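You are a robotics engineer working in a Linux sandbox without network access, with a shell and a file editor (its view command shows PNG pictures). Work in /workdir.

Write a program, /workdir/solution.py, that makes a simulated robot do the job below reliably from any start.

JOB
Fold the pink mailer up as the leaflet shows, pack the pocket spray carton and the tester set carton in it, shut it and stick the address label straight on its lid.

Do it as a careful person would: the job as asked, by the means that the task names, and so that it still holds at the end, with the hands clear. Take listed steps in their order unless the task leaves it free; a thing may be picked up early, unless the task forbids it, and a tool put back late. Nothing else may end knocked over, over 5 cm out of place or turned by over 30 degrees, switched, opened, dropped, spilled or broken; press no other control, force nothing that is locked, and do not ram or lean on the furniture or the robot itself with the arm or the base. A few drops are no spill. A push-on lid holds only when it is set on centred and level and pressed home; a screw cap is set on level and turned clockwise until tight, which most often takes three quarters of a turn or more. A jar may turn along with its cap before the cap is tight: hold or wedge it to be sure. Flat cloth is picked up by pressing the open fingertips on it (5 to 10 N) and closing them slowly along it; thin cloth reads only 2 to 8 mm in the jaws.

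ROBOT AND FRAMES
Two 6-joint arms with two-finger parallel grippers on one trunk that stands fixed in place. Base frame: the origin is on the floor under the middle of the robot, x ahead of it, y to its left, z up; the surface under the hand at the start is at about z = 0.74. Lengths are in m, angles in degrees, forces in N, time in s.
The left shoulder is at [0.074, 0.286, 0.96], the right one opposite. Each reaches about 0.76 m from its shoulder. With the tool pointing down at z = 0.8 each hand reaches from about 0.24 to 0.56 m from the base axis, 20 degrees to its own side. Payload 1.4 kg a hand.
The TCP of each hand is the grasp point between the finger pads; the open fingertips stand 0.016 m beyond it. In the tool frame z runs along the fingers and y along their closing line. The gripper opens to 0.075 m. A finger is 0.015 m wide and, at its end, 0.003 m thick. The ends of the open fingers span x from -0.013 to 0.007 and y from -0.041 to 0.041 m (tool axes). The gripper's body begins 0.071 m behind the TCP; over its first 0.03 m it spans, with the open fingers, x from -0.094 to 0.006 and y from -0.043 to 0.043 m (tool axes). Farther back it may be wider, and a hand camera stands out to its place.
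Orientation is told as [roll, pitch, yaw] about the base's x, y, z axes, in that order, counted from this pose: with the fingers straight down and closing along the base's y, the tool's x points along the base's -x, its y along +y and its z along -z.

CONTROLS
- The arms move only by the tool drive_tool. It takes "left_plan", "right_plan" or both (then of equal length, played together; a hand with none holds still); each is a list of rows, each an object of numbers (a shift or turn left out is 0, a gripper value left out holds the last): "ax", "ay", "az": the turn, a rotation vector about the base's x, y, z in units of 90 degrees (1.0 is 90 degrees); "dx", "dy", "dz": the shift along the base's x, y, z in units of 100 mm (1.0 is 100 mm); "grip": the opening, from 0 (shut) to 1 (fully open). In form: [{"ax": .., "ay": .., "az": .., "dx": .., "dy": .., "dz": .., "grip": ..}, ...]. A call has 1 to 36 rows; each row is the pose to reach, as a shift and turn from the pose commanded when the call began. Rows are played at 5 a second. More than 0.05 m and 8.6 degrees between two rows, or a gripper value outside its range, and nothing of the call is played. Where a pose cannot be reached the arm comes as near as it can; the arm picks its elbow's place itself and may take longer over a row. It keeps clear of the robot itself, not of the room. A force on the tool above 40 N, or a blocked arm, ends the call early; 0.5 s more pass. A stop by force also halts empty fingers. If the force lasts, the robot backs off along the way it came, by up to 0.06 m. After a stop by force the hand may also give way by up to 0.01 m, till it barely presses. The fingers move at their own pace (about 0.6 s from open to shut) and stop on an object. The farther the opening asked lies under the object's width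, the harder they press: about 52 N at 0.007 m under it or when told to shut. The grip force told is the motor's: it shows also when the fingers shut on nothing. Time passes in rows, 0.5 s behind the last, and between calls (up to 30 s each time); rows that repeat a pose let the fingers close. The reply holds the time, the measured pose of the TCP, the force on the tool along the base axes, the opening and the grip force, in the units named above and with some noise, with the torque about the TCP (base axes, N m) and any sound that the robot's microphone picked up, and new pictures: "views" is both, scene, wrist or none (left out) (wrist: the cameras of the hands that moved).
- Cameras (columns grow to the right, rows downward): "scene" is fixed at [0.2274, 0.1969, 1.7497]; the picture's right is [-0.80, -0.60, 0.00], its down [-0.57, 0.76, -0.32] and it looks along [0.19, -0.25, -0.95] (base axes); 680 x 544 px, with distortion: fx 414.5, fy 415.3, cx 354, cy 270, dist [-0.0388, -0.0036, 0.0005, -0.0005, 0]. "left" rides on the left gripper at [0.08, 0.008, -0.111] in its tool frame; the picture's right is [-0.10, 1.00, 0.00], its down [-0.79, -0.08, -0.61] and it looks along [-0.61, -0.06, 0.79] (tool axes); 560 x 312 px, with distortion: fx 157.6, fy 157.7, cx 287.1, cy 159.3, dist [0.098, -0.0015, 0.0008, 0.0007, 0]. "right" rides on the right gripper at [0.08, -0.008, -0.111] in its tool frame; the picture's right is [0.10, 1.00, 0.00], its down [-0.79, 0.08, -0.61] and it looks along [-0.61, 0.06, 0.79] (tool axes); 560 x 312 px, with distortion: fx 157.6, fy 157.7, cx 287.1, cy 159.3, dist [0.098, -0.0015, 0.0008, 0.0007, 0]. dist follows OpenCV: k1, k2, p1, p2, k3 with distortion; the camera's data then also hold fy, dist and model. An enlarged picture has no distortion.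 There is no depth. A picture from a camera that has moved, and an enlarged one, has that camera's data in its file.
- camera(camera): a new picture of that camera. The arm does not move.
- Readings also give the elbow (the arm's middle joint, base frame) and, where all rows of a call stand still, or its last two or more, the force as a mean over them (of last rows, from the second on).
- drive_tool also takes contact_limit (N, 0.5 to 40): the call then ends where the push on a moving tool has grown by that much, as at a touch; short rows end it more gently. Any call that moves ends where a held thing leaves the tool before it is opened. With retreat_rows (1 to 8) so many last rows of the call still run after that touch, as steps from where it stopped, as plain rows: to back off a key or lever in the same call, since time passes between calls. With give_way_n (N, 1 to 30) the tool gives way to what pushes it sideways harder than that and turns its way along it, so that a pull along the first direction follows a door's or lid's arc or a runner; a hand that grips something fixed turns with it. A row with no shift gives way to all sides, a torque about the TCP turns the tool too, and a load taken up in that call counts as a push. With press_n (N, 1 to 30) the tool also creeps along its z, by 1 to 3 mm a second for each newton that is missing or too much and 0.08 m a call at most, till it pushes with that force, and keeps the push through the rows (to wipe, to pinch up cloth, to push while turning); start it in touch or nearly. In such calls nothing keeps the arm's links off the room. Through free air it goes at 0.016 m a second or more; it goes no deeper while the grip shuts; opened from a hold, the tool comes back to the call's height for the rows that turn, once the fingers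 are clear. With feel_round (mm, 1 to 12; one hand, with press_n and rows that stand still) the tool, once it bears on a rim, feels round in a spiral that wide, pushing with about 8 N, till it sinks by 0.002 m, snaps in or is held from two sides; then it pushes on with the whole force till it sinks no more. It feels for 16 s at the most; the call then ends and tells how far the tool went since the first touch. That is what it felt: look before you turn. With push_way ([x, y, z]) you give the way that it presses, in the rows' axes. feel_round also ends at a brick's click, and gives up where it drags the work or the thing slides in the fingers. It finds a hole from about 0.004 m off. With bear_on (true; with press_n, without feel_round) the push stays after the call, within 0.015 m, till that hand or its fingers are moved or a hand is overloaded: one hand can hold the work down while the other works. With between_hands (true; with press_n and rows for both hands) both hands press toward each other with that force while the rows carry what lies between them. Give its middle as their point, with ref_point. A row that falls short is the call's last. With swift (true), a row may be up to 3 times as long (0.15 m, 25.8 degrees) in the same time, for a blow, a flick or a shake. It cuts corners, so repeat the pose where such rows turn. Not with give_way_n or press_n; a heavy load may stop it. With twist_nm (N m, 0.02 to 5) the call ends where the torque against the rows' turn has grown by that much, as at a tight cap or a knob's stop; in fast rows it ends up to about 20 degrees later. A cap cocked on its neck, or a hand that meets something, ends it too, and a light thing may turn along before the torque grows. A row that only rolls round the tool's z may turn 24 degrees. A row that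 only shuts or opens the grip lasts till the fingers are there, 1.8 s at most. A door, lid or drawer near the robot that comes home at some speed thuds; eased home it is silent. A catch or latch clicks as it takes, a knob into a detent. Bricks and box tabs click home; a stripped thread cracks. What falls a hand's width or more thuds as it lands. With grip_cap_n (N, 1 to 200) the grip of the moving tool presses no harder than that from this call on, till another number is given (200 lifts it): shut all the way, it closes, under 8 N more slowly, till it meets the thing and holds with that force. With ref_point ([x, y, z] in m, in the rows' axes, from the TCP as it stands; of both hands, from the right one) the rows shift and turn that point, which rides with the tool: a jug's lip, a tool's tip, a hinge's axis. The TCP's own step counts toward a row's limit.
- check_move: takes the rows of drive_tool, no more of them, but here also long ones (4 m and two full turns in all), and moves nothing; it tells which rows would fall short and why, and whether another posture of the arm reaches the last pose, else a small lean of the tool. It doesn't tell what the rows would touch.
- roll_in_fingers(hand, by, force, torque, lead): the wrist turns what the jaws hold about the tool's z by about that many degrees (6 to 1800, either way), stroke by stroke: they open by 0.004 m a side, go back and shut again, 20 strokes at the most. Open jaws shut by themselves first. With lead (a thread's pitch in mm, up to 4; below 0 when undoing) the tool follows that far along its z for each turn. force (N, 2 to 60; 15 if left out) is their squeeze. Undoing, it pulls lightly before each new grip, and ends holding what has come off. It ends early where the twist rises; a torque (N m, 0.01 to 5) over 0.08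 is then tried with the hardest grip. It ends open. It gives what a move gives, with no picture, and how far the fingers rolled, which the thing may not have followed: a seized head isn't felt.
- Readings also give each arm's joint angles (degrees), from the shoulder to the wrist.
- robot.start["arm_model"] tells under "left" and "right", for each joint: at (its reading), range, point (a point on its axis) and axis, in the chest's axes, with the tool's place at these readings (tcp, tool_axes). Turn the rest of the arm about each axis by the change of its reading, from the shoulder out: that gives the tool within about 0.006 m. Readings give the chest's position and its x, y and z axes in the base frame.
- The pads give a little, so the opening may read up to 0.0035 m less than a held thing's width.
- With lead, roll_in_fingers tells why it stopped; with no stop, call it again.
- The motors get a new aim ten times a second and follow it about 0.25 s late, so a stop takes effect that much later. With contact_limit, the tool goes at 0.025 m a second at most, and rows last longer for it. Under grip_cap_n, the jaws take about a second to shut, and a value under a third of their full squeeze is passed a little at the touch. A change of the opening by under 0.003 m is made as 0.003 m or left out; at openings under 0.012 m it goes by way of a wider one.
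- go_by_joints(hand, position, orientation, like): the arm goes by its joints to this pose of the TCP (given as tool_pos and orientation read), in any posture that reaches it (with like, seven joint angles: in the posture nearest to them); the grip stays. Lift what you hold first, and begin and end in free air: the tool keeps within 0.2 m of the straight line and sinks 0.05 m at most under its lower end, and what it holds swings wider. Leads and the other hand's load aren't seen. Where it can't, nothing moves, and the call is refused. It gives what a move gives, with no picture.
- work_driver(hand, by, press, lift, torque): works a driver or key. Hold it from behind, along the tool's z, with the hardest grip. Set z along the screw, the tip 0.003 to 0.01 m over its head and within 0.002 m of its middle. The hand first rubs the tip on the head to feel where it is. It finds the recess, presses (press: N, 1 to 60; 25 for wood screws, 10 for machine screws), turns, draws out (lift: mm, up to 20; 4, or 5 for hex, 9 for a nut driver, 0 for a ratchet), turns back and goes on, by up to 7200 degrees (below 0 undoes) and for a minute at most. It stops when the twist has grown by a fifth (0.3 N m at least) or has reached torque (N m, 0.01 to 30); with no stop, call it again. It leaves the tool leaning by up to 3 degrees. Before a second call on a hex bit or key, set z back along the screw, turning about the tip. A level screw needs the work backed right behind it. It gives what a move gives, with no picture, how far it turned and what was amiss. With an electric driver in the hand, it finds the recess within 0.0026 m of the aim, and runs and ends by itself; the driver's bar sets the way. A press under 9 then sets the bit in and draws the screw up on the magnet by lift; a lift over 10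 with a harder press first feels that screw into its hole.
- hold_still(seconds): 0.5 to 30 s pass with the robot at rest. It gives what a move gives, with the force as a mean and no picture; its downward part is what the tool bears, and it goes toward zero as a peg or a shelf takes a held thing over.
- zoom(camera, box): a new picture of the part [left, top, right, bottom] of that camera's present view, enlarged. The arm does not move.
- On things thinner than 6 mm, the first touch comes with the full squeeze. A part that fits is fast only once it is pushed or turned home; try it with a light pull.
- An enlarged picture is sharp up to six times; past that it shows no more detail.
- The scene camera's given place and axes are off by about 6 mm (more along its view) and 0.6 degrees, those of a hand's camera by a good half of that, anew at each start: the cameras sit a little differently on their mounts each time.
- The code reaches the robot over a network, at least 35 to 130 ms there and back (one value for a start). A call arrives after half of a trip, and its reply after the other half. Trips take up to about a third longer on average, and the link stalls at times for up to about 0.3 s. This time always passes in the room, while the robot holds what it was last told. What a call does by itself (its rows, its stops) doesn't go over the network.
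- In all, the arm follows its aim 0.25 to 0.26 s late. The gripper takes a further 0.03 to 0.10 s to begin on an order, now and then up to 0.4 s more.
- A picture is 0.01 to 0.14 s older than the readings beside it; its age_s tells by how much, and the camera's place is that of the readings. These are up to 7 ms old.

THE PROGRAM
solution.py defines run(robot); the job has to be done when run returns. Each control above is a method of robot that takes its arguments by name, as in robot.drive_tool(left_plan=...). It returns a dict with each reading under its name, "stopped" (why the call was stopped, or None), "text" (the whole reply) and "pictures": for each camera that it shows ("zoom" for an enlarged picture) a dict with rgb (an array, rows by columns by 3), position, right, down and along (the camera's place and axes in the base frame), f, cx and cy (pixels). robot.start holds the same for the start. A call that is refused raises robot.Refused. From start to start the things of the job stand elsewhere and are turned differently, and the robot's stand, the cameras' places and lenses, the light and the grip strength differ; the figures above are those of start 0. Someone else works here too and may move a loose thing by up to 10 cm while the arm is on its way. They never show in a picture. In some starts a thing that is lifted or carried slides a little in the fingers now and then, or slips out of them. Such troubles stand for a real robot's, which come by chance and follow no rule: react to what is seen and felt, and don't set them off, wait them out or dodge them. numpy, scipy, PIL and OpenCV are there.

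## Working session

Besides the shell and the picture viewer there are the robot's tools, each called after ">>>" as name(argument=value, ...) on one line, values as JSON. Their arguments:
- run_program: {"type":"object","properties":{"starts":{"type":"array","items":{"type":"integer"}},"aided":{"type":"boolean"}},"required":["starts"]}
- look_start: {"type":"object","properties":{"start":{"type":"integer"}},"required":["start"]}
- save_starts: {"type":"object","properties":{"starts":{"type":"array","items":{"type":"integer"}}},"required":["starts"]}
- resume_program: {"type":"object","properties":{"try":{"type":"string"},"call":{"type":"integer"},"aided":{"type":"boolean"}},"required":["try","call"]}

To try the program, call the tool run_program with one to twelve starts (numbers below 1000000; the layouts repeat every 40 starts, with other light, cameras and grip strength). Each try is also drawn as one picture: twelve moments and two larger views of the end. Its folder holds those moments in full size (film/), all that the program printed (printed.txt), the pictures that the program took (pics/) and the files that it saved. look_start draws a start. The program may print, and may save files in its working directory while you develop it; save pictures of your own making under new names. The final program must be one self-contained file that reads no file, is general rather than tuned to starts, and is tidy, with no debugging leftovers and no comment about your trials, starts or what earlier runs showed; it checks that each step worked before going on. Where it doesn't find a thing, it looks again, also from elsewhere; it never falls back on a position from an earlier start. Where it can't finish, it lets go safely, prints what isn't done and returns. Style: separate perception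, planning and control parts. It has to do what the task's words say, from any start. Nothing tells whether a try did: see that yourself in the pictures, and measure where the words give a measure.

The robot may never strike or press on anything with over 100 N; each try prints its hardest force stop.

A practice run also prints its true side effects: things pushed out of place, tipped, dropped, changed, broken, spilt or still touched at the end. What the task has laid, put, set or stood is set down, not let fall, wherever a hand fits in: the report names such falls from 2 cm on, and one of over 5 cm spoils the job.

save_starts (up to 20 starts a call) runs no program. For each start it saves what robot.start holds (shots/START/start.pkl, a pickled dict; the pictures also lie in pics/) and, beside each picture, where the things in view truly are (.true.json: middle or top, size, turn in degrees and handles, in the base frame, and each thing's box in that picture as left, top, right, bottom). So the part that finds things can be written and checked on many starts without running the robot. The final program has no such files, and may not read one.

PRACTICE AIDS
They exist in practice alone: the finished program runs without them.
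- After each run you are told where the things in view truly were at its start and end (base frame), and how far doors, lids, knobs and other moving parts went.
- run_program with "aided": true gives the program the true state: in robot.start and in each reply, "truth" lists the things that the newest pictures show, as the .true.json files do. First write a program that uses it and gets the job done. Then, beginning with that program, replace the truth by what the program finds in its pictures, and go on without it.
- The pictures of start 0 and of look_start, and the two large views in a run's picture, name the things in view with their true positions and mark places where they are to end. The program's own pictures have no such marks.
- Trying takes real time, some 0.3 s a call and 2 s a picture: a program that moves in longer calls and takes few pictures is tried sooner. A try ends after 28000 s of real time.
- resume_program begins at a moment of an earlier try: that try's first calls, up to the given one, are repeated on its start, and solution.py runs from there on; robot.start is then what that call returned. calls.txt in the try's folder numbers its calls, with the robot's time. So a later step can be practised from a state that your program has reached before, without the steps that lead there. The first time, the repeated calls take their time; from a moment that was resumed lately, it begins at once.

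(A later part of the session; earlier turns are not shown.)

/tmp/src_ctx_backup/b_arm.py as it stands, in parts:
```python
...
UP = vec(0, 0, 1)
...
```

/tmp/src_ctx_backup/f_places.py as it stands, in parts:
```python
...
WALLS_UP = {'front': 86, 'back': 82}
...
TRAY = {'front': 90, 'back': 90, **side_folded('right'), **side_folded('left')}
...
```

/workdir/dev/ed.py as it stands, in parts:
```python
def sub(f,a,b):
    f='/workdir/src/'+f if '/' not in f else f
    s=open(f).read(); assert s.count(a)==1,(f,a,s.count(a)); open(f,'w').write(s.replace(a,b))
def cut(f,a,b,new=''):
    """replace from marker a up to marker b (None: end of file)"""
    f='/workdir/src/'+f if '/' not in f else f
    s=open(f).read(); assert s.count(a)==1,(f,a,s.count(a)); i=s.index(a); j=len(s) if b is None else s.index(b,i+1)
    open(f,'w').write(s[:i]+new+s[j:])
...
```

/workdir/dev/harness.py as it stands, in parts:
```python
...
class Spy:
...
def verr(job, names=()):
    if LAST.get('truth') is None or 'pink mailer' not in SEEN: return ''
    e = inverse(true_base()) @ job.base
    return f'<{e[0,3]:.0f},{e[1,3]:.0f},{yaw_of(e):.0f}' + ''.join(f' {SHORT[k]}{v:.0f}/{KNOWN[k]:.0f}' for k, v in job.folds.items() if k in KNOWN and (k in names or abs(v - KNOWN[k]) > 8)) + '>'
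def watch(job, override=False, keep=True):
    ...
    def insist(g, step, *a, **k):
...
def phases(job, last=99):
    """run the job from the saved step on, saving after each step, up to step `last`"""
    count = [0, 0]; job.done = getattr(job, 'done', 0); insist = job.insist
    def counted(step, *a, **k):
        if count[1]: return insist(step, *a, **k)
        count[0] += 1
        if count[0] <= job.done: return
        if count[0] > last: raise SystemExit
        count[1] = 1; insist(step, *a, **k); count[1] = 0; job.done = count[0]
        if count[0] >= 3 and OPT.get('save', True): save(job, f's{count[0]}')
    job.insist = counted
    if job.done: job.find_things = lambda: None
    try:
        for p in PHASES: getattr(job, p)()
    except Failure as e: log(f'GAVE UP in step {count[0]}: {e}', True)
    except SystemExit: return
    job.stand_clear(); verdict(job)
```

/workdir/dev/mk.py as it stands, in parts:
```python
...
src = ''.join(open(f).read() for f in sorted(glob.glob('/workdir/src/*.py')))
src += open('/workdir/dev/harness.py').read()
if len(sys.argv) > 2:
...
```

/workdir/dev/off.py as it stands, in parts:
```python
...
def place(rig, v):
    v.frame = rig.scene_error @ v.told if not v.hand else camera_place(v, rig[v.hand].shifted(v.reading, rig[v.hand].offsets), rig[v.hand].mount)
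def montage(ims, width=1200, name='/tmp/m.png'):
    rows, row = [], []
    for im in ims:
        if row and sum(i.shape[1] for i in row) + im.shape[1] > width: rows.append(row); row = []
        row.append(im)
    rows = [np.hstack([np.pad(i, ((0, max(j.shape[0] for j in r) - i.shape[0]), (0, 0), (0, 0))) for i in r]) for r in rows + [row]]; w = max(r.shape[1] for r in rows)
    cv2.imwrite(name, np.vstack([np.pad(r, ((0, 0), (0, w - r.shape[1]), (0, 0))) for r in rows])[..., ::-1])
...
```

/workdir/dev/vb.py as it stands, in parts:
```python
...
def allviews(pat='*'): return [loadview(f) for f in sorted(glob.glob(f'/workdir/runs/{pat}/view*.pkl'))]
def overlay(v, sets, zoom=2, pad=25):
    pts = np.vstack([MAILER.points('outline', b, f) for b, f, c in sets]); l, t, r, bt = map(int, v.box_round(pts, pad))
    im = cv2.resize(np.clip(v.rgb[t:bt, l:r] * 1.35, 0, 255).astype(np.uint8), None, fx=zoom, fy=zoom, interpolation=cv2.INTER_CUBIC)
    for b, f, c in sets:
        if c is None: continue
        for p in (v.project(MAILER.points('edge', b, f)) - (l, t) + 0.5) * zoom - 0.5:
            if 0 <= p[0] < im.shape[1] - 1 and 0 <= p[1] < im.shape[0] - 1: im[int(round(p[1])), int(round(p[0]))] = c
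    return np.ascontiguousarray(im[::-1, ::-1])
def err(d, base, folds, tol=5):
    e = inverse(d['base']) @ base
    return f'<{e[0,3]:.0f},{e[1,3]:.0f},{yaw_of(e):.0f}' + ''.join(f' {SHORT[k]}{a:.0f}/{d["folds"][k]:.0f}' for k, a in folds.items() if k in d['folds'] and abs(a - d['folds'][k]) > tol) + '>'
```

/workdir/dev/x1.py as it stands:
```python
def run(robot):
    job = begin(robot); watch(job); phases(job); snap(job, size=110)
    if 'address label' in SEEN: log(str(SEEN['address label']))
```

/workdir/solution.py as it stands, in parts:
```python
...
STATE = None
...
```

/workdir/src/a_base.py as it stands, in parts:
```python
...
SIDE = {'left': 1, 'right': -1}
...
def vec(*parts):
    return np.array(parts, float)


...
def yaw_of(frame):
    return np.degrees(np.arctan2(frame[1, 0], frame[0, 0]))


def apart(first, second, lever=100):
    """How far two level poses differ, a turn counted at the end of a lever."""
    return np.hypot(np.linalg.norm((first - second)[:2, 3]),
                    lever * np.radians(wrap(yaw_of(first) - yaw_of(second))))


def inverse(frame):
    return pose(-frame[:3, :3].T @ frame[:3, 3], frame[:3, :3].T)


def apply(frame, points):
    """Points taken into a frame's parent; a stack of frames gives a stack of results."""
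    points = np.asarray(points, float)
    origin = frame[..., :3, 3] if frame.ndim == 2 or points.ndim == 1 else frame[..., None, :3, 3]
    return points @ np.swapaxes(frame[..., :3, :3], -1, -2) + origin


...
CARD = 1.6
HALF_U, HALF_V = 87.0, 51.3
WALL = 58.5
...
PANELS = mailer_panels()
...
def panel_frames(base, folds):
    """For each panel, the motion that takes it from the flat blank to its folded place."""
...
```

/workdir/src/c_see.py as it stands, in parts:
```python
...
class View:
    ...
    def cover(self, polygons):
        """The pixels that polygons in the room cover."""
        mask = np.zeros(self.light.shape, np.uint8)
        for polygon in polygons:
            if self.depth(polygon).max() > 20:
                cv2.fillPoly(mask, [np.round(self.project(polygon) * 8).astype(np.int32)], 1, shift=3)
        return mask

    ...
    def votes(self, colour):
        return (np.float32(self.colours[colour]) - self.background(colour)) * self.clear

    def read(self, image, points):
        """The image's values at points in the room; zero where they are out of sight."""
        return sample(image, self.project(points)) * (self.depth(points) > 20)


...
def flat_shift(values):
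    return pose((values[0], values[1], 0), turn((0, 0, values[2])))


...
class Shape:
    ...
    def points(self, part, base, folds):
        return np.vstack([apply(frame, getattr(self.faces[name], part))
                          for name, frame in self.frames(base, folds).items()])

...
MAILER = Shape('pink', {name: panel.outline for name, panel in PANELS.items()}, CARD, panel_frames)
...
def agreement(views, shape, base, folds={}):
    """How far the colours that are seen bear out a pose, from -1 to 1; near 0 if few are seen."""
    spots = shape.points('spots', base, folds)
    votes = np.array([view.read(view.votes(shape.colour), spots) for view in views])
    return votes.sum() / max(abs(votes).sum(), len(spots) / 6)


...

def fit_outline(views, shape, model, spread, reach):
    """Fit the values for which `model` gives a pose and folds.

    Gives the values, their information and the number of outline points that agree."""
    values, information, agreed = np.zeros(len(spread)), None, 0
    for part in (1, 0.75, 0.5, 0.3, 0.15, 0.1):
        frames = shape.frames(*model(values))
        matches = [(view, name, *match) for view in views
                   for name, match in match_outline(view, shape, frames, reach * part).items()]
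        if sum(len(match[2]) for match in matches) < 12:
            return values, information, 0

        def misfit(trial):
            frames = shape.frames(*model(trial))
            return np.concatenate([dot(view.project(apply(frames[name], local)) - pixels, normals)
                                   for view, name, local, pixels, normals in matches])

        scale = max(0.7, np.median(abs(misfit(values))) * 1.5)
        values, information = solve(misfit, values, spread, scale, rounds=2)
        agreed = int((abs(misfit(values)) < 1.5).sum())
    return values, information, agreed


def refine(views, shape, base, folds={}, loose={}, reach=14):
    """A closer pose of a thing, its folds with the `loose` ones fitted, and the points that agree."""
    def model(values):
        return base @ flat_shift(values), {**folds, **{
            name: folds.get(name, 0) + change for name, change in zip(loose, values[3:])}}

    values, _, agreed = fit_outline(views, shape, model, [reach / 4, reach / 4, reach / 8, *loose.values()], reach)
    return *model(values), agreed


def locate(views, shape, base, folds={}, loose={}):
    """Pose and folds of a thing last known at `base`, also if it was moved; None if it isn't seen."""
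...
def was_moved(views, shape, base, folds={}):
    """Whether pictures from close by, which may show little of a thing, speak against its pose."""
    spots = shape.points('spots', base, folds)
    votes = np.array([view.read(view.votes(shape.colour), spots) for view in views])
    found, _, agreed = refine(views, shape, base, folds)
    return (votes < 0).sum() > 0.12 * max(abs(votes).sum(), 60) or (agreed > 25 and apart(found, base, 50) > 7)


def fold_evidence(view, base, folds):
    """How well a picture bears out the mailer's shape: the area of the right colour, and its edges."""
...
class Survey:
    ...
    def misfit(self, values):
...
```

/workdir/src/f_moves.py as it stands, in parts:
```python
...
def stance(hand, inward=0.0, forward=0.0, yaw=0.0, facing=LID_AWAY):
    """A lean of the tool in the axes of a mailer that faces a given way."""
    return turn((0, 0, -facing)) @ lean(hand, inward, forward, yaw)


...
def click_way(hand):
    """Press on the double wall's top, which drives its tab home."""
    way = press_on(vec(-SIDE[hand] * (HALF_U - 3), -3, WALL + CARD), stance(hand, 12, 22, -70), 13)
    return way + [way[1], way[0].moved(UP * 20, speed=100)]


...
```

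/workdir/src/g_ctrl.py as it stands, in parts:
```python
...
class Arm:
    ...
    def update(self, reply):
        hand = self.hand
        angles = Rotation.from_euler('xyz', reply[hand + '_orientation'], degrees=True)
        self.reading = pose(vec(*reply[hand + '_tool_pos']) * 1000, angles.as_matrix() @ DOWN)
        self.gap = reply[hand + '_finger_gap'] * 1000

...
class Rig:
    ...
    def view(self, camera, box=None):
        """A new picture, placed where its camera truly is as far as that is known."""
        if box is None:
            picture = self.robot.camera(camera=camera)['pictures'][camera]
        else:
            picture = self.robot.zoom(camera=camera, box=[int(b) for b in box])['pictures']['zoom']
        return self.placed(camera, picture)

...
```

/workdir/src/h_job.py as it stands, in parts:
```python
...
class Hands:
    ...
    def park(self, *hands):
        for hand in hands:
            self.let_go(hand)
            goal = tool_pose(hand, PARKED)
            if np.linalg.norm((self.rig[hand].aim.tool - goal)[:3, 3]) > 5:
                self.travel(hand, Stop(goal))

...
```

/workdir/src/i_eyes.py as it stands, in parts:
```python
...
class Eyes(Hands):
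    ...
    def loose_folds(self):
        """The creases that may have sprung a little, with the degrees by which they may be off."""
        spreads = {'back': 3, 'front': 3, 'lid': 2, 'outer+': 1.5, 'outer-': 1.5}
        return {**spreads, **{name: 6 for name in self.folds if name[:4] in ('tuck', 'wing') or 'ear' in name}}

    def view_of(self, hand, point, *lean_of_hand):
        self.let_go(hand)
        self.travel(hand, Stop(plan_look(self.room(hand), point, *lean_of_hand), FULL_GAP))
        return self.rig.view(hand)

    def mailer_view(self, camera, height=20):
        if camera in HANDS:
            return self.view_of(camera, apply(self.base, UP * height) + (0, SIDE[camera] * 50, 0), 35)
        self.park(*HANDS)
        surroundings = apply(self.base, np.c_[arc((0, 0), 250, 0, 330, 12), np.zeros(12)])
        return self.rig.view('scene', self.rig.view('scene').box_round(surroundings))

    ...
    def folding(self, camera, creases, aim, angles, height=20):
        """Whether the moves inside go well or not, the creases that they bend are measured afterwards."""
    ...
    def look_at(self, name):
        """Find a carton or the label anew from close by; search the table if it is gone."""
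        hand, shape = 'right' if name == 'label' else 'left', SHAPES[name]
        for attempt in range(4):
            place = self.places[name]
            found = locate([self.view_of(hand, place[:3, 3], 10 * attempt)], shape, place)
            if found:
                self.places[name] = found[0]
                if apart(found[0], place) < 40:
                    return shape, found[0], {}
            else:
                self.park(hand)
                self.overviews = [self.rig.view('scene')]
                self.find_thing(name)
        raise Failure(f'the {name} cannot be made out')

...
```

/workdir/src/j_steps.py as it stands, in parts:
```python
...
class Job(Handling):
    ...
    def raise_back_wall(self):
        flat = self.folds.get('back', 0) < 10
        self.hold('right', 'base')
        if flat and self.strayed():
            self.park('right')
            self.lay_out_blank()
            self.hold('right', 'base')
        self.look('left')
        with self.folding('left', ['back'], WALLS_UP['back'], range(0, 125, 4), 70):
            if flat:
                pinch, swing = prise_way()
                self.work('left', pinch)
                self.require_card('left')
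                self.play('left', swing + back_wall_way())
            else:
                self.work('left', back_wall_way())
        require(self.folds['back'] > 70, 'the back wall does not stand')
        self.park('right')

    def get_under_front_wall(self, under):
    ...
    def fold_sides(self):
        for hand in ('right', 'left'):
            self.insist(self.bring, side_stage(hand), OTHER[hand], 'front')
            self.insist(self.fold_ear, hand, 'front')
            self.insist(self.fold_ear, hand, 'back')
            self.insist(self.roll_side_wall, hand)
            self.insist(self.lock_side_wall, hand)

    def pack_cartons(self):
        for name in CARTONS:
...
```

>>> resume_program(try="079_start1", call=255, aided=true)

```text
start 1: the program ran to its end; ended at 528 s after 28 calls; force stops 0; side effects: order box lid is still touched; order box flap is still touched; picture: runs/080_start1/film.png
truly, at the start (base frame, m): pink mailer middle [0.49, -0.077, 0.741], turned -66.0 degrees; pocket spray carton middle [0.435, 0.255, 0.749], turned 137.0 degrees; pink mailer inside top [0.493, -0.076, 0.742], turned -66.0 degrees; tester set carton middle [0.613, 0.194, 0.748], turned -76.0 degrees; address label middle [0.49, -0.405, 0.815], turned -56.0 degrees; pink mailer front wall middle [0.417, -0.11, 0.741], turned to 0.0 degrees (shut 90.0, open 0.0); pink mailer right front ear middle [0.462, -0.207, 0.741], turned to -0.0 degrees (shut 90.0, open 0.0); pink mailer left front ear middle [0.374, -0.013, 0.741], turned to -0.0 degrees (shut 90.0, open 0.0); pink mailer right outer wall middle [0.538, -0.183, 0.741], turned to -0.0 degrees (shut 90.0, open 0.0); pink mailer right wall top middle [0.551, -0.213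, 0.741], turned to -0.0 degrees (shut 90.0, open 0.0); pink mailer right inner wall middle [0.564, -0.241, 0.741], turned to -0.0 degrees (shut 90.0, open 0.0); label feeder middle [0.526, -0.381, 0.777], turned -56.0 degrees; pink mailer left outer wall middle [0.442, 0.029, 0.741], turned to -0.0 degrees (shut 90.0, open 0.0); pink mailer right back ear middle [0.606, -0.142, 0.741], turned to 0.0 degrees (shut 90.0, open 0.0); pink mailer back wall middle [0.563, -0.044, 0.741], turned to -0.0 degrees (shut 90.0, open 0.0); pink mailer left wall top middle [0.429, 0.058, 0.741], turned to -0.0 degrees (shut 90.0, open 0.0)
truly, at the end (base frame, m): pink mailer middle [0.397, 0.012, 0.743], turned -89.0 degrees; pocket spray carton middle [0.333, 0.285, 0.749], turned 90.0 degrees; pink mailer inside top [0.401, 0.012, 0.744], turned -89.0 degrees; tester set carton middle [0.613, 0.194, 0.748], turned -76.0 degrees; address label middle [0.49, -0.405, 0.815], turned -56.0 degrees; pink mailer left lid wing middle [0.455, 0.111, 0.85], turned to 0.0 degrees (shut 90.0, open 0.0); pink mailer tuck flap middle [0.463, 0.013, 0.925], turned to 0.3 degrees (shut 90.0, open 0.0); pink mailer lid middle [0.457, 0.012, 0.849], turned to -0.7 degrees (shut 90.0, open 0.0); pink mailer left back ear middle [0.449, 0.119, 0.769], turned to -0.8 degrees (shut 90.0, open 0.0); pink mailer back wall middle [0.451, 0.012, 0.771], turned to 87.6 degrees (shut 90.0, open 0.0); pink mailer right lid wing middle [0.458, -0.086, 0.85], turned to 0.7 degrees (shut 90.0, open 0.0); pink mailer left outer wall middle [0.396, 0.128, 0.743], turned to 0.1 degrees (shut 90.0, open 0.0); pink mailer left front ear middle [0.344, 0.117, 0.772], turned to -1.0 degrees (shut 90.0, open 0.0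); pink mailer front wall middle [0.346, 0.011, 0.773], turned to 88.2 degrees (shut 90.0, open 0.0); pink mailer right wall top middle [0.4, -0.073, 0.801], turned to 84.7 degrees (shut 90.0, open 0.0); pink mailer left wall top middle [0.395, 0.16, 0.743], turned to -0.0 degrees (shut 90.0, open 0.0)
truly, parts that move: pink mailer front wall turns from 90 (shut) to 0 (open) degrees: 0 at the start, 0 to 137.3 on the way, 88.2 at the end; pink mailer right front ear turns from 90 (shut) to 0 (open) degrees: -0 at the start, -3.1 to 156.6 on the way, 89.4 at the end; pink mailer left front ear turns from 90 (shut) to 0 (open) degrees: -0 at the start, -3.1 to 1.1 on the way, -1 at the end; pink mailer right outer wall turns from 90 (shut) to 0 (open) degrees: -0 at the start, -0 to 90.1 on the way, 89.5 at the end; pink mailer right wall top turns from 90 (shut) to 0 (open) degrees: -0 at the start, -0 to 84.7 on the way, 84.7 at the end; pink mailer right inner wall turns from 90 (shut) to 0 (open) degrees: -0 at the start, -0 to 109 on the way, 94.5 at the end; pink mailer left outer wall turns from 90 (shut) to 0 (open) degrees: -0 at the start, -0 to 0.2 on the way, 0.1 at the end; pink mailer right back ear turns from 90 (shut) to 0 (open) degrees: 0 at the start, -5.3 to 156.1 on the way, 89.4 at the end
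before {'o+': 89.6, 't+': 76.7, 'i+': 102.5, 'F': 82.1, 'B': 82.6, 'fe+': 89.4, 'be+': 89.4} [116.7 -20.2 112.1] []
(12, 22, 50) 8 {'o+': 89.5, 't+': 80.3, 'i+': 98.9, 'F': 82.2, 'B': 82.7, 'fe+': 89.4, 'be+': 89.4} [83.4 -0.8 62.8] []
off {'o+': 89.5, 't+': 80.1, 'i+': 99.1, 'F': 82.4, 'B': 82.7, 'fe+': 89.4, 'be+': 89.4} [85.2 -6.1 89.6] []
(12, 22, 50) 14 {'o+': 89.5, 't+': 83.7, 'i+': 95.5, 'F': 82.6, 'B': 82.8, 'fe+': 89.4, 'be+': 89.4} [81.2 -2.3 62.6] ['!(heard: click)']
off {'o+': 89.5, 't+': 84.7, 'i+': 94.5, 'F': 88.2, 'B': 82.8, 'fe+': 89.4, 'be+': 89.4} [86.4 -4.6 88.7] []
```

View /tmp/m.png

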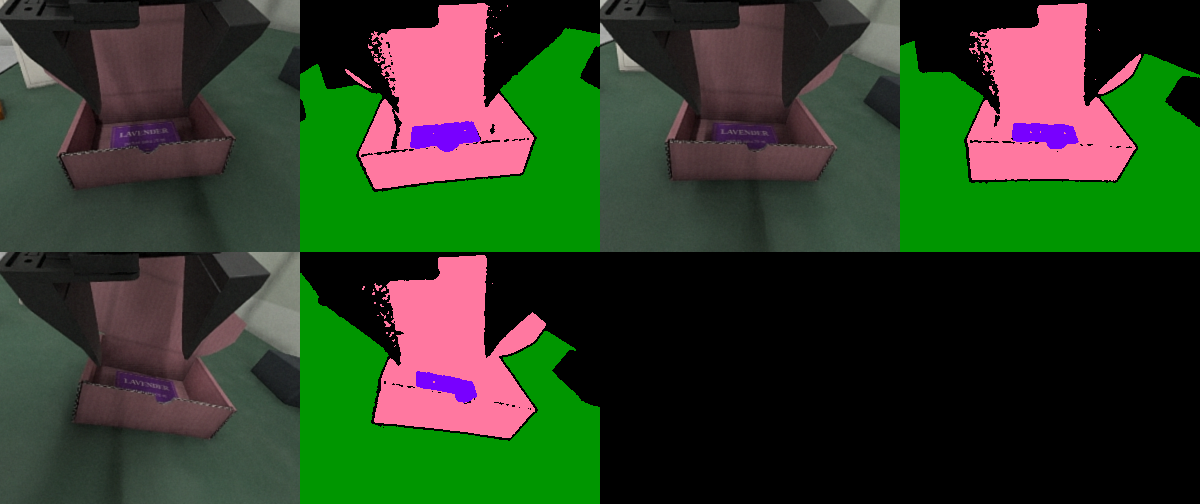

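```bash
cd /workdir && cat > /tmp/t.py <<'EOF'
exec(open('/workdir/dev/vb.py').read())
V={d['name'][4:]:(v,d) for v,d in allviews('079_start7')}
ims=[]
for n in ['134','149','178','331']:
    v,d=V[n]; im=overlay(v,[(d['base'],d['folds'],(0,255,255)),(*d['got'],(255,255,0))],1.5,10); ims.append(im)
    if d['tag'][0]=='moved':
        spots=MAILER.points('spots',*d['got']); vo=v.read(v.votes('pink'),spots); r=refine([v],MAILER,*d['got']); print(n,(vo<0).sum(),abs(vo).sum(),err(d,*d['got']),err(d,*r[:2]),r[2])
v,d=V['134']
for b in (d['base'],d['got'][0]):
  for loose in ({},{'back':3,'lid':2},{'back':3,'lid':2,'front':3,'outer+':1.5,'outer-':1.5}):
    r=refine([v],MAILER,b,{'back':80},loose); print(err(d,*r[:2],1),r[2])
montage(ims,1300)
EOF
python /tmp/t.py
```

```text
178 15 5040.33 <-4,3,0> <6,0,0> 122
331 163 3247.5566 <-3,-2,0 L-5/-0 fe+82/90 be+69/89 t+90/83 i+90/96 t-90/84 i-90/96> <-3,5,-0 L-5/-0 fe+82/90 be+69/89 t+90/83 i+90/96 t-90/84 i-90/96> 58
<-1,4,0> 161
<6,4,1 B82/80 L5/-0> 179
<6,4,1 B83/80 L5/-0> 178
<-8,4,1> 165
<-8,4,1 B79/80 L2/-0> 166
<-9,4,1 B79/80 L2/-0> 167
```

View /tmp/m.png

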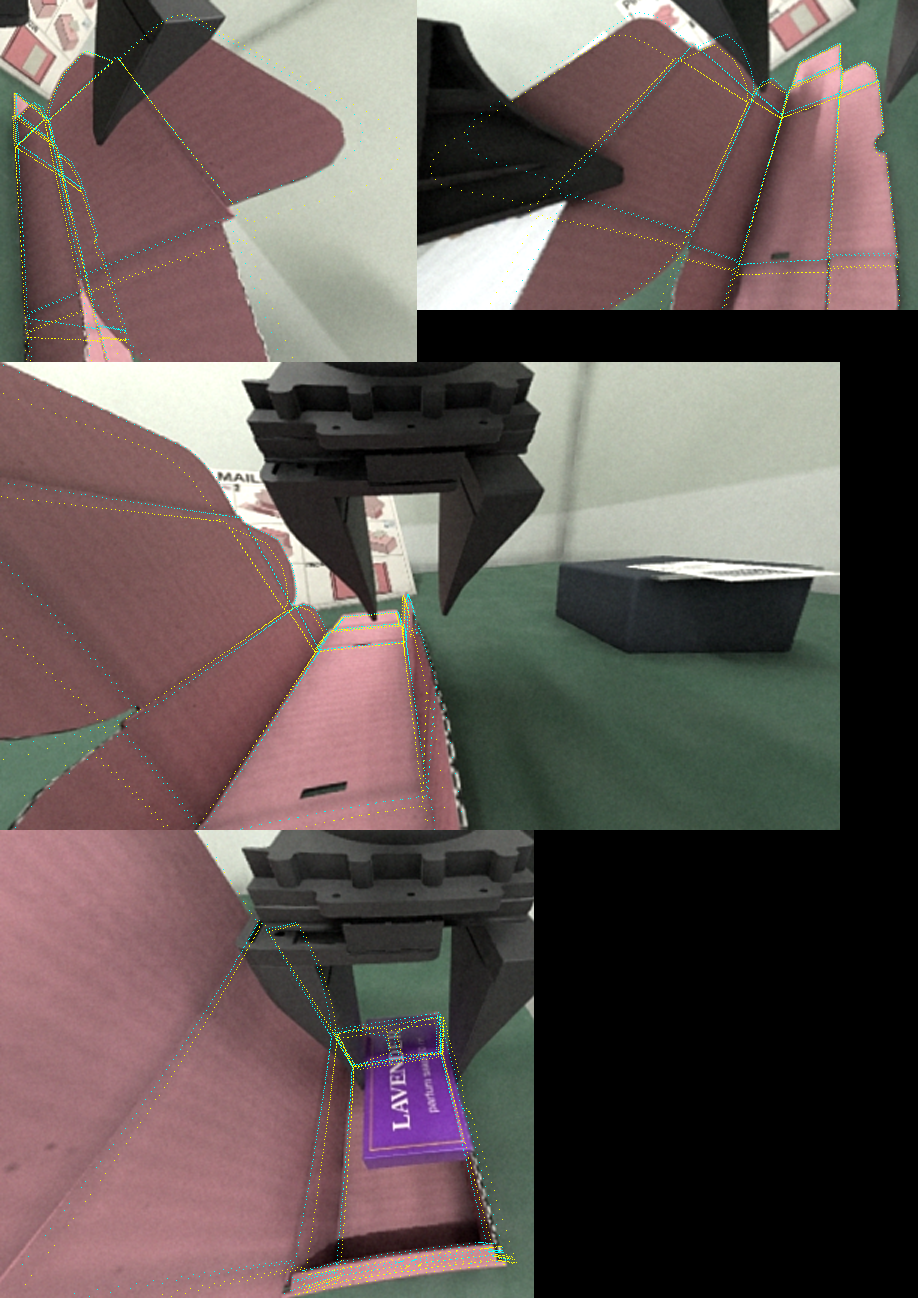

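```bash
cd /workdir && cat > dev/vb2.py <<'EOF'
exec(open('/workdir/dev/vb.py').read())
from multiprocessing import Pool
import sys
def held_folds(d, rng):
    f = {}
    for k, a in d['folds'].items():
        if abs(a) < 15 and k not in ('lid',): continue
        if k[:3] in ('top', 'inn', 'out') or 'ear' in k: f[k] = 90 if a > 70 else a
        elif k == 'front': f[k] = 86
        else: f[k] = a + rng.normal() * (3 if k == 'back' else 1 if k == 'lid' else 4)
    return f
def loose_of(f):
    return {k: s for k, s in {'back': 3, 'lid': 2, 'tuck': 6, 'wing+': 6, 'wing-': 6}.items() if k in f and (k != 'lid' or 'back' in f)}
def trial(i):
    v, d = V[i]; rng = np.random.default_rng(i); out = []
    for rep in range(2):
        b = d['base'] @ flat_shift(rng.normal(size=3) * (5, 5, 2)); f = held_folds(d, rng)
        r = refine([v], MAILER, b, f, loose_of(f)); e = inverse(d['base']) @ r[0]
        out.append((e[0, 3], e[1, 3], yaw_of(e), r[1].get('back', 0) - d['folds'].get('back', 0), r[1].get('lid', 0) - d['folds'].get('lid', 0), agreement([v], MAILER, *r[:2])))
    return out
def bench(tag, show=False):
    with Pool(2) as p: R = np.array(p.map(trial, range(len(V))))
    a = abs(R.reshape(-1, 6)); print(tag, 'rms', np.sqrt((a[:, :5] ** 2).mean(0)).round(2).tolist(), 'p95', np.percentile(a[:, :5], 95, 0), 'spread', abs(R[:, 0] - R[:, 1])[:, :5].mean(0).round(2).tolist(), 'n>6:', (a[:, :2].max(1) > 6).sum())
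    if show:
        for (v, d), r in zip(V, R):
            if abs(r[:, :2]).max() > 6 or abs(r[:, 2]).max() > 2.5 or r[:, 5].min() < .9: print(d['name'], v.hand, d['tag'][:2], r[0], r[1])
EOF
cat > /tmp/t.py <<'EOF'
exec(open('/workdir/dev/vb2.py').read())
V=[x for x in allviews('07[2-9]*') if x[1]['tag'][0]!='moved' and x[0].hand and x[1]['tag'][1:2]!=(['front'],)]; print(len(V))
src=open('/workdir/src/c_see.py').read(); fo=src[src.index('def fit_outline'):src.index('def refine')]
bench('now')
for k in (4,8):
    exec(fo.replace("max(0.7, np.median(abs(misfit(values))) * 1.5)",f"max(0.7, np.median(abs(misfit(values))) * 1.5, {k} * part)")); bench(f'anneal{k}',k==8)
EOF
OMP_NUM_THREADS=1 python /tmp/t.py
```

```text
94
now rms [2.7, 2.23, 0.49, 1.79, 2.92] p95 [5.  4.4 0.9 3.3 5.6] spread [0.3, 0.14, 0.05, 0.62, 1.05] n>6: 4
anneal4 rms [2.65, 2.22, 0.5, 1.94, 3.41] p95 [4.9 4.4 0.9 3.1 6. ] spread [0.33, 0.14, 0.05, 0.62, 1.23] n>6: 4
anneal8 rms [2.67, 2.21, 0.5, 2.25, 4.44] p95 [5.2 4.4 0.9 3.8 7.7] spread [0.26, 0.11, 0.04, 0.54, 1.13] n>6: 6
072:134 left ('measure', ['back']) [-7.1  3.5 -0.1 -1.3 -2.   1. ] [-5.3  3.5 -0.   0.6 -4.6  1. ]
078:402 left ('measure', ['tuck']) [-4.1  0.5  0.6  0.4 -0.4  0.9] [-4.1  0.5  0.6 -0.2  0.4  0.9]
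078:437 right ('look',) [ 1.9 -0.7 -0.9  0.5  0.2  0.7] [ 1.9 -0.7 -0.9  0.7  0.3  0.7]
079:127 left ('measure', ['back']) [-5.3  3.1  0.6  0.  -4.7  1. ] [-7.4  3.   0.6 -0.8 -3.9  1. ]
079:134 left ('look',) [6.8 4.  1.  2.6 4.4 1. ] [7.2 4.  0.9 2.6 4.3 1. ]
079:142 left ('look',) [6.3 3.7 0.8 2.  5.5 1. ] [6.4 3.8 0.9 2.7 4.7 1. ]
```

```bash
cd /workdir && cat > /tmp/t.py <<'EOF'
exec(open('/workdir/dev/vb2.py').read())
V=[x for x in allviews('07[2-9]*') if x[1]['tag'][0]!='moved' and x[0].hand and x[1]['tag'][1:2]!=(['front'],)]; print(len(V))
src=open('/workdir/src/c_see.py').read(); fo=src[src.index('def fit_outline'):src.index('def refine')]
_h=held_folds
def held_folds(d,rng):
    f=_h(d,rng)
    if f.get('outer-',0)==90: f['back']=89
    else: f['lid']=0
    return f
def loose_of(f):
    return {k:s for k,s in {'lid' if f.get('outer-',0)==90 else 'back':3,'tuck':6,'wing+':6,'wing-':6}.items() if k in f}
bench('now')
for k in (4,):
    exec(fo.replace("max(0.7, np.median(abs(misfit(values))) * 1.5)",f"max(0.7, np.median(abs(misfit(values))) * 1.5, {k} * part)")); bench(f'anneal{k}',True)
for v,d in allviews('079*'):
    if d['tag'][0]=='moved':
        spots=MAILER.points('spots',*d['got']); vo=v.read(v.votes('pink'),spots); r=refine([v],MAILER,*d['got']); print(d['name'],(vo<0).sum(),abs(vo).sum().round(),err(d,*d['got'],50),err(d,*r[:2],50),r[2], round(fold_evidence(v,*d['got'])), round(fold_evidence(v,*r[:2])))
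EOF
OMP_NUM_THREADS=1 python /tmp/t.py
```

```text
94
now rms [2.82, 2.24, 0.5, 1.93, 1.36] p95 [6.  4.5 0.9 5.  3.3] spread [0.32, 0.02, 0.04, 0.48, 0.1] n>6: 10
anneal4 rms [2.85, 2.24, 0.5, 2.09, 1.36] p95 [6.5 4.5 0.9 5.8 3.3] spread [0.23, 0.02, 0.03, 0.26, 0.1] n>6: 11
072:134 left ('measure', ['back']) [-6.6  3.5 -0.1 -2.4  0.   1. ] [-5.6  3.5 -0.1 -2.3  0.   1. ]
072:143 left ('look',) [7.4 4.6 0.5 5.1 0.  1. ] [6.6 4.6 0.3 5.  0.  1. ]
073:143 left ('look',) [6.3 4.5 0.4 4.6 0.  1. ] [6.7 4.5 0.4 4.6 0.  1. ]
078:402 left ('measure', ['tuck']) [-4.   0.5  0.6 -0.6  1.1  0.9] [-4.   0.5  0.6 -0.6  1.1  0.9]
078:437 right ('look',) [ 2.  -0.9 -1.  -2.   0.3  0.7] [ 2.  -0.9 -1.1 -2.   1.4  0.7]
079:127 left ('measure', ['back']) [-5.   3.1  0.6 -2.6  0.1  1. ] [-6.5  3.   0.7 -3.   0.1  1. ]
079:134 left ('look',) [8.6 4.2 1.3 5.8 0.1 1. ] [9.8 4.2 1.1 5.8 0.1 1. ]
079:142 left ('look',) [7.9 4.  1.2 6.1 0.1 1. ] [7.  4.  1.1 6.1 0.1 1. ]
079:182 left ('look',) [-2.7  5.7  0.5 -3.  -0.5  1. ] [-6.6  5.6  0.6 -6.2 -0.5  1. ]
079:191 11 5115.0 <-2,5,-1> <3,-0,0> 121 2662 2916
079:138 140 4019.0 <-9,4,1> <4,1,1> 156 842 1108
079:178 15 5040.0 <-4,3,0> <6,0,0> 120 2520 2974
079:331 163 3248.0 <-3,-2,0> <-3,5,-0> 59 3412 3463
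```

```bash
cd /workdir && cat > /tmp/e.py <<'EOF'
exec(open('/workdir/dev/ed.py').read())
cut('i_eyes.py', "        spreads = {'back': 3,", "    def view_of", """        boxed = self.folds.get('inner-', 0) > 80
        return {'lid' if boxed else 'back': 3, **{name: 6 for name in ('tuck', 'wing+', 'wing-') if name in self.folds}}

""")
sub('i_eyes.py', """            return self.view_of(camera, apply(self.base, UP * height) + (0, SIDE[camera] * 50, 0), 35)""",
"""            aside = vec(-55 * abs(self.base[0, 0]), SIDE[camera] * 50, height)
            return self.view_of(camera, self.base[:3, 3] + aside, 35)""")
sub('i_eyes.py', """            found = locate([self.view_of(hand, place[:3, 3], 10 * attempt)], shape, place)
""", """            view = self.view_of(hand, place[:3, 3], 10 * attempt)
            view.clear &= 1 - view.cover([apply(panel_frames(self.base, self.folds)['front'], PANELS['front'].outline)])
            found = locate([view], shape, place)
""")
sub('c_see.py', "apart(found, base, 50) > 7", "apart(found, base, 50) > 10")
sub('c_see.py', "max(0.7, np.median(abs(misfit(values))) * 1.5)", "max(0.7, np.median(abs(misfit(values))) * 1.5, 3 * part)")
sub('f_moves.py', "(HALF_U - 3), -3, WALL + CARD), stance(hand, 12, 22, -70), 13)", "(HALF_U - 5), -3, WALL + CARD), stance(hand, 12, 22, 50), 17)")
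sub('j_steps.py', """            self.insist(self.lock_side_wall, hand)
""", """            self.insist(self.lock_side_wall, hand)
        self.folds.update(TRAY)
""")
sub('j_steps.py', "with self.folding('left', ['back'], WALLS_UP['back'], range(0, 125, 4), 70):", "with self.folding('scene', ['back'], WALLS_UP['back'], range(0, 125, 4)):")
sub('j_steps.py', """does not stand')
        self.park('right')
""", """does not stand')
""")
sub('/workdir/dev/harness.py', "if k in KNOWN and (k in names or abs(v - KNOWN[k]) > 8))", "if k in KNOWN and (k in names or abs(v - KNOWN[k]) > (14 if k[:3] in ('top', 'inn') else 8)))")
sub('/workdir/dev/harness.py', "job.insist = counted\n", "job.insist = counted; keep = dict(job.folds)\n")
sub('/workdir/dev/harness.py', "        if count[0] > last: raise SystemExit\n", "        if count[0] > last: raise SystemExit\n        if count[0] == job.done + 1 and count[0] > 16 and STATE and STATE['job']['done'] == job.done: job.folds = dict(keep)\n")
EOF
python /tmp/e.py; python dev/mk.py dev/x1.py
```

```text
(no output)
```

>>> run_program(starts=[0,1,2], aided=true)

```text
start 0: the program ran to its end; ended at 580 s after 347 calls; force stops 0; side effects: none; picture: runs/081_start0/film.png
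truly, at the start (base frame, m): pink mailer middle [0.38, -0.168, 0.741], turned 91.0 degrees; pocket spray carton middle [0.27, 0.19, 0.749], turned -132.0 degrees; pink mailer inside top [0.376, -0.168, 0.742], turned 91.0 degrees; tester set carton middle [0.451, 0.222, 0.748], turned 76.0 degrees; address label middle [0.459, -0.388, 0.815], turned -117.0 degrees; pink mailer back wall middle [0.299, -0.169, 0.741], turned to -0.0 degrees (shut 90.0, open 0.0); pink mailer left back ear middle [0.302, -0.275, 0.741], turned to 0.0 degrees (shut 90.0, open 0.0); pink mailer left outer wall middle [0.381, -0.284, 0.741], turned to -0.0 degrees (shut 90.0, open 0.0); pink mailer lid middle [0.22, -0.17, 0.741], turned to -0.0 degrees (shut 90.0, open 0.0); pink mailer left wall top middle [0.382, -0.316, 0.741], turned to -0.0 degrees (shut 90.0, open 0.0); pink mailer right inner wall middle [0.378, 0.012, 0.741], turned to -0.0 degrees (shut 90.0, open 0.0); pink mailer left lid wing middle [0.221, -0.268, 0.741], turned to 0.0 degrees (shut 90.0, open 0.0); pink mailer right back ear middle [0.3, -0.062, 0.741], turned to 0.0 degrees (shut 90.0, open 0.0); pink mailer right wall top middle [0.378, -0.019, 0.741], turned to -0.0 degrees (shut 90.0, open 0.0); pink mailer right lid wing middle [0.218, -0.071, 0.741], turned to 0.0 degrees (shut 90.0, open 0.0); pink mailer front wall middle [0.46, -0.167, 0.741], turned to 0.0 degrees (shut 90.0, open 0.0)
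truly, at the end (base frame, m): pink mailer middle [0.43, -0.108, 0.741], turned 8.0 degrees; pocket spray carton middle [0.27, 0.19, 0.749], turned -132.0 degrees; pink mailer inside top [0.429, -0.104, 0.743], turned 8.0 degrees; tester set carton middle [0.451, 0.222, 0.748], turned 76.0 degrees; address label middle [0.459, -0.388, 0.815], turned -117.0 degrees; label feeder middle [0.497, -0.407, 0.777], turned -117.0 degrees; pink mailer left front ear middle [0.336, -0.202, 0.742], turned to 0.8 degrees (shut 90.0, open 0.0); pink mailer front wall middle [0.442, -0.187, 0.741], turned to 0.0 degrees (shut 90.0, open 0.0); pink mailer left inner wall middle [0.252, -0.134, 0.741], turned to 0.0 degrees (shut 90.0, open 0.0); pink mailer left wall top middle [0.283, -0.13, 0.741], turned to 0.0 degrees (shut 90.0, open 0.0); pink mailer left outer wall middle [0.315, -0.125, 0.741], turned to 0.0 degrees (shut 90.0, open 0.0); pink mailer tuck flap middle [0.395, 0.125, 0.742], turned to 0.7 degrees (shut 90.0, open 0.0)
truly, parts that move: pink mailer back wall turns from 90 (shut) to 0 (open) degrees: -0 at the start, -0.1 to -0 on the way, -0 at the end; pink mailer left back ear turns from 90 (shut) to 0 (open) degrees: 0 at the start, 0 to 0.7 on the way, 0.6 at the end; pink mailer left outer wall turns from 90 (shut) to 0 (open) degrees: -0 at the start, -0 to 0.1 on the way, 0 at the end; pink mailer lid turns from 90 (shut) to 0 (open) degrees: -0 at the start, -0 to 0.1 on the way, 0 at the end; pink mailer left wall top turns from 90 (shut) to 0 (open) degrees: -0 at the start, -0 to -0 on the way, 0 at the end; pink mailer right inner wall turns from 90 (shut) to 0 (open) degrees: -0 at the start, -0 to 0.3 on the way, 0.1 at the end; pink mailer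 left lid wing turns from 90 (shut) to 0 (open) degrees: 0 at the start, 0 to 1 on the way, 0 at the end; pink mailer right back ear turns from 90 (shut) to 0 (open) degrees: 0 at the start, 0 to 0.4 on the way, 0.3 at the end
FAIL lay_out_blank: a hand was stopped on its way sp<1,-2,0> te<-1,3,0> la<-2,-0,0> !!STOP@35(stopped in row 36 (left hand): the arm was blocked (hand on something ) 
FAIL lay_out_blank: the blank does not follow the hands CLEAR@35(a hand was stopped on its way) MOVED l<55,16,30 B-10/-0> MOVED l<-3,2,-1> l<-2,-2,1> l<-2,-2,1> l<-1,-2,1> l<-0,-1,1> l<-0,-1,1> l<-0,-1,1> 
FAIL lay_out_blank: the blank does not follow the hands CLEAR@186(the blank does not follow the hands) l<-0,-1,1> l<-1,-1,1> l<-0,-1,1> l<-0,-1,1> l<-0,-1,1> l<-0,-1,1> l<-0,-1,1> l<0,-1,1> 
GAVE UP in step 2: the blank does not follow the hands
END t=579 B-0 be+0 be-1 F0 fe+1 fe-1 i+0 i-0 L0 o+0 o-0 t+-0 t-0 T1 sp(-117,317,-140)z9 te(67,324,68)z8 la(-10,-281,-125)z75

start 1: the program ran to its end; ended at 1031 s after 557 calls; force stops 0; side effects: order label is still touched; picture: runs/081_start1/film.png
truly, at the start (base frame, m): pink mailer middle [0.49, -0.077, 0.741], turned -66.0 degrees; pocket spray carton middle [0.435, 0.255, 0.749], turned 137.0 degrees; pink mailer inside top [0.493, -0.076, 0.742], turned -66.0 degrees; tester set carton middle [0.613, 0.194, 0.748], turned -76.0 degrees; address label middle [0.49, -0.405, 0.815], turned -56.0 degrees; pink mailer front wall middle [0.417, -0.11, 0.741], turned to 0.0 degrees (shut 90.0, open 0.0); pink mailer right front ear middle [0.462, -0.207, 0.741], turned to -0.0 degrees (shut 90.0, open 0.0); pink mailer left front ear middle [0.374, -0.013, 0.741], turned to -0.0 degrees (shut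 90.0, open 0.0); pink mailer right outer wall middle [0.538, -0.183, 0.741], turned to -0.0 degrees (shut 90.0, open 0.0); pink mailer right wall top middle [0.551, -0.213, 0.741], turned to -0.0 degrees (shut 90.0, open 0.0); pink mailer right inner wall middle [0.564, -0.241, 0.741], turned to -0.0 degrees (shut 90.0, open 0.0); label feeder middle [0.526, -0.381, 0.777], turned -56.0 degrees; pink mailer left outer wall middle [0.442, 0.029, 0.741], turned to -0.0 degrees (shut 90.0, open 0.0); pink mailer right back ear middle [0.606, -0.142, 0.741], turned to 0.0 degrees (shut 90.0, open 0.0); pink mailer back wall middle [0.563, -0.044, 0.741], turned to -0.0 degrees (shut 90.0, open 0.0); pink mailer left wall top middle [0.429, 0.058, 0.741], turned to -0.0 degrees (shut 90.0, open 0.0)
truly, at the end (base frame, m): pink mailer middle [0.399, -0.197, 0.741], turned -176.0 degrees; pink mailer inside top [0.399, -0.201, 0.742], turned -176.0 degrees; address label middle [0.285, -0.472, 0.936], turned -40.0 degrees; pink mailer right wall top middle [0.315, -0.202, 0.8], turned to 92.6 degrees (shut 90.0, open 0.0); pink mailer back wall middle [0.402, -0.247, 0.771], turned to 91.1 degrees (shut 90.0, open 0.0); label feeder middle [0.526, -0.381, 0.777], turned -56.0 degrees; pink mailer right lid wing middle [0.326, -0.202, 0.776], turned to 101.2 degrees (shut 90.0, open 0.0); pink mailer right outer wall middle [0.312, -0.202, 0.771], turned to 89.5 degrees (shut 90.0, open 0.0); pink mailer right inner wall middle [0.318, -0.202, 0.771], turned to 86.7 degrees (shut 90.0, open 0.0); pink mailer lid middle [0.399, -0.197, 0.798], turned to 91.4 degrees (shut 90.0, open 0.0); pink mailer right front ear middle [0.313, -0.173, 0.769], turned to 89.4 degrees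 (shut 90.0, open 0.0); pink mailer left wall top middle [0.483, -0.191, 0.8], turned to 83.3 degrees (shut 90.0, open 0.0); pink mailer left lid wing middle [0.473, -0.192, 0.776], turned to 97.4 degrees (shut 90.0, open 0.0); pink mailer left inner wall middle [0.48, -0.191, 0.772], turned to 96.0 degrees (shut 90.0, open 0.0); pink mailer tuck flap middle [0.396, -0.148, 0.769], turned to 88.2 degrees (shut 90.0, open 0.0); pink mailer front wall middle [0.395, -0.145, 0.77], turned to 89.3 degrees (shut 90.0, open 0.0)
truly, parts that move: pink mailer front wall turns from 90 (shut) to 0 (open) degrees: 0 at the start, 0 to 141.5 on the way, 89.3 at the end; pink mailer right front ear turns from 90 (shut) to 0 (open) degrees: -0 at the start, -11 to 148.9 on the way, 89.4 at the end; pink mailer left front ear turns from 90 (shut) to 0 (open) degrees: -0 at the start, -11 to 149.2 on the way, 89.4 at the end; pink mailer right outer wall turns from 90 (shut) to 0 (open) degrees: -0 at the start, -0 to 90.3 on the way, 89.5 at the end; pink mailer right wall top turns from 90 (shut) to 0 (open) degrees: -0 at the start, -0 to 94.6 on the way, 92.6 at the end; pink mailer right inner wall turns from 90 (shut) to 0 (open) degrees: -0 at the start, -0 to 110.4 on the way, 86.7 at the end; pink mailer left outer wall turns from 90 (shut) to 0 (open) degrees: -0 at the start, -0 to 89.9 on the way, 89.6 at the end; pink mailer right back ear turns from 90 (shut) to 0 (open) degrees: 0 at the start, -4.9 to 161.4 on the way, 89.4 at the end
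FAIL lay_out_blank: a hand was stopped on its way sp<-1,-2,-0> te<0,1,0> la<-1,-0,-0> !!STOP@32(stopped in row 13 (left hand): the arm was blocked (hand on something ) 
FAIL lay_out_blank: a hand was stopped on its way CLEAR@32(a hand was stopped on its way) !!STOP@51(stopped in row 13 (left hand): the arm was blocked (hand on something ) 
FAIL shut_lid r: the lid does not stay shut r<2,-2,-1> !!STOP@481(stopped in row 12 (right hand): the held thing left the tool; the comm) m<-105,-31,43 L5/-0 w+90/101 T102/55> i+=86 t+=93 T=55
FAIL lay_label: a hand was stopped on its way check(row 19: joint 6 at its end (1 is at the  check(row 19: joint 6 at its end (1 is at the  check(row 19: joint 6 at its end (1 is at the  check(row 20: joint 6 at its end (1 is at the  check(row 20: joint 6 at its end (1 is at the  !(right hand short: row 9 (row 9: joint 6 at its end (1 is at the should) !(right hand short: row 1 (row 1: joint 6 at its end (1 is at the should) !(right hand short: row 1 (row 1: joint 6 at its end (1 is at the should) !(right hand short: row 1 (row 1: joint 6 at its end (1 is at the should) !(right hand short: row 1 (row 1: joint 6 at its end (1 is at the should) !(right hand short: row 1 (row 1: joint 6 at its end (1 is at the should) !(right hand short: row 1 (row 1: joint 6 at its end (1 is at the should) 
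GAVE UP in step 24: a hand was stopped on its way
END t=1030 i-96 t-83 sp(-2,23,180)z11 te(1,25,0)z29 la(133,266,136)z196

start 2: the program ran to its end; ended at 600 s after 362 calls; force stops 0; side effects: none; picture: runs/081_start2/film.png
truly, at the start (base frame, m): pink mailer middle [0.455, -0.029, 0.741], turned -131.0 degrees; pocket spray carton middle [0.349, 0.158, 0.749], turned 20.0 degrees; pink mailer inside top [0.458, -0.031, 0.742], turned -131.0 degrees; tester set carton middle [0.463, 0.245, 0.748], turned -15.0 degrees; address label middle [0.382, -0.293, 0.815], turned -103.0 degrees; pink mailer front wall middle [0.394, 0.024, 0.741], turned to 0.0 degrees (shut 90.0, open 0.0); pink mailer left front ear middle [0.464, 0.104, 0.741], turned to -0.0 degrees (shut 90.0, open 0.0); pink mailer right front ear middle [0.325, -0.058, 0.741], turned to -0.0 degrees (shut 90.0, open 0.0); pink mailer right inner wall middle [0.337, -0.165, 0.741], turned to -0.0 degrees (shut 90.0, open 0.0); pink mailer right wall top middle [0.358, -0.141, 0.741], turned to -0.0 degrees (shut 90.0, open 0.0); pink mailer right outer wall middle [0.378, -0.117, 0.741], turned to -0.0 degrees (shut 90.0, open 0.0); pink mailer left outer wall middle [0.531, 0.06, 0.741], turned to -0.0 degrees (shut 90.0, open 0.0); pink mailer left wall top middle [0.551, 0.084, 0.741], turned to -0.0 degrees (shut 90.0, open 0.0); pink mailer right back ear middle [0.445, -0.161, 0.741], turned to 0.0 degrees (shut 90.0, open 0.0); pink mailer left inner wall middle [0.572, 0.108, 0.741], turned to -0.0 degrees (shut 90.0, open 0.0); label feeder middle [0.424, -0.303, 0.777], turned -103.0 degrees
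truly, at the end (base frame, m): pink mailer middle [0.439, 0.049, 0.741], turned -10.0 degrees; pocket spray carton middle [0.61, 0.318, 0.749], turned 0.0 degrees; pink mailer inside top [0.44, 0.053, 0.743], turned -10.0 degrees; tester set carton middle [0.296, 0.296, 0.748], turned -90.0 degrees; address label middle [0.382, -0.293, 0.815], turned -103.0 degrees; label feeder middle [0.424, -0.303, 0.777], turned -103.0 degrees; pink mailer left lid wing middle [0.37, 0.224, 0.741], turned to 0.1 degrees (shut 90.0, open 0.0); pink mailer tuck flap middle [0.48, 0.28, 0.741], turned to 0.0 degrees (shut 90.0, open 0.0); pink mailer lid middle [0.467, 0.206, 0.741], turned to -0.0 degrees (shut 90.0, open 0.0); pink mailer left back ear middle [0.348, 0.145, 0.741], turned to 0.0 degrees (shut 90.0, open 0.0)
truly, parts that move: pink mailer front wall turns from 90 (shut) to 0 (open) degrees: 0 at the start, 0 to 0.2 on the way, 0.2 at the end; pink mailer left front ear turns from 90 (shut) to 0 (open) degrees: -0 at the start, -0 to 0.4 on the way, 0.4 at the end; pink mailer right front ear turns from 90 (shut) to 0 (open) degrees: -0 at the start, -0 to 0.3 on the way, 0.3 at the end; pink mailer right inner wall turns from 90 (shut) to 0 (open) degrees: -0 at the start, -0 to -0 on the way, 0 at the end; pink mailer right wall top turns from 90 (shut) to 0 (open) degrees: -0 at the start, -0 to 1 on the way, 1 at the end; pink mailer right outer wall turns from 90 (shut) to 0 (open) degrees: -0 at the start, -0.1 to -0 on the way, -0 at the end; pink mailer left outer wall turns from 90 (shut) to 0 (open) degrees: -0 at the start, -0.1 to -0 on the way, 0 at the end; pink mailer left wall top turns from 90 (shut) to 0 (open) degrees: -0 at the start, -0 to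 0.8 on the way, 0.8 at the end
FAIL lay_out_blank: a hand was stopped on its way !!STOP@78(stopped in row 9 (right hand): the arm was blocked (hand on something ) 
FAIL lay_out_blank: the blank does not follow the hands CLEAR@78(a hand was stopped on its way) MOVED l<-57,39,-105> MOVED l<-52,53,-108> MOVED l<-34,63,-116> MOVED l<-52,63,-121> MOVED l<-44,50,-123 B-8/0> MOVED l<-35,48,-127 B-10/0> MOVED l<-34,47,-127 B-10/0> MOVED l<-33,47,-127 B-10/0> 
FAIL lay_out_blank: the blank does not follow the hands CLEAR@217(the blank does not follow the hands) MOVED l<-32,47,-127 B-10/0> MOVED l<-33,46,-127 B-11/0> MOVED l<-33,47,-127 B-10/0> MOVED l<-33,48,-127 B-10/0> MOVED l<-33,48,-127 B-10/0> MOVED l<-33,48,-127 B-10/0> MOVED l<-32,47,-127 B-10/0> MOVED l<-33,47,-127 B-10/0> 
GAVE UP in step 2: the blank does not follow the hands
END t=599 B0 be+0 be-0 F0 fe+0 fe-0 i+0 i-0 L-0 o+-0 o-0 t+1 t-1 T0 sp(122,295,10)z9 te(-184,218,-80)z8 la(3,-347,-93)z75
```

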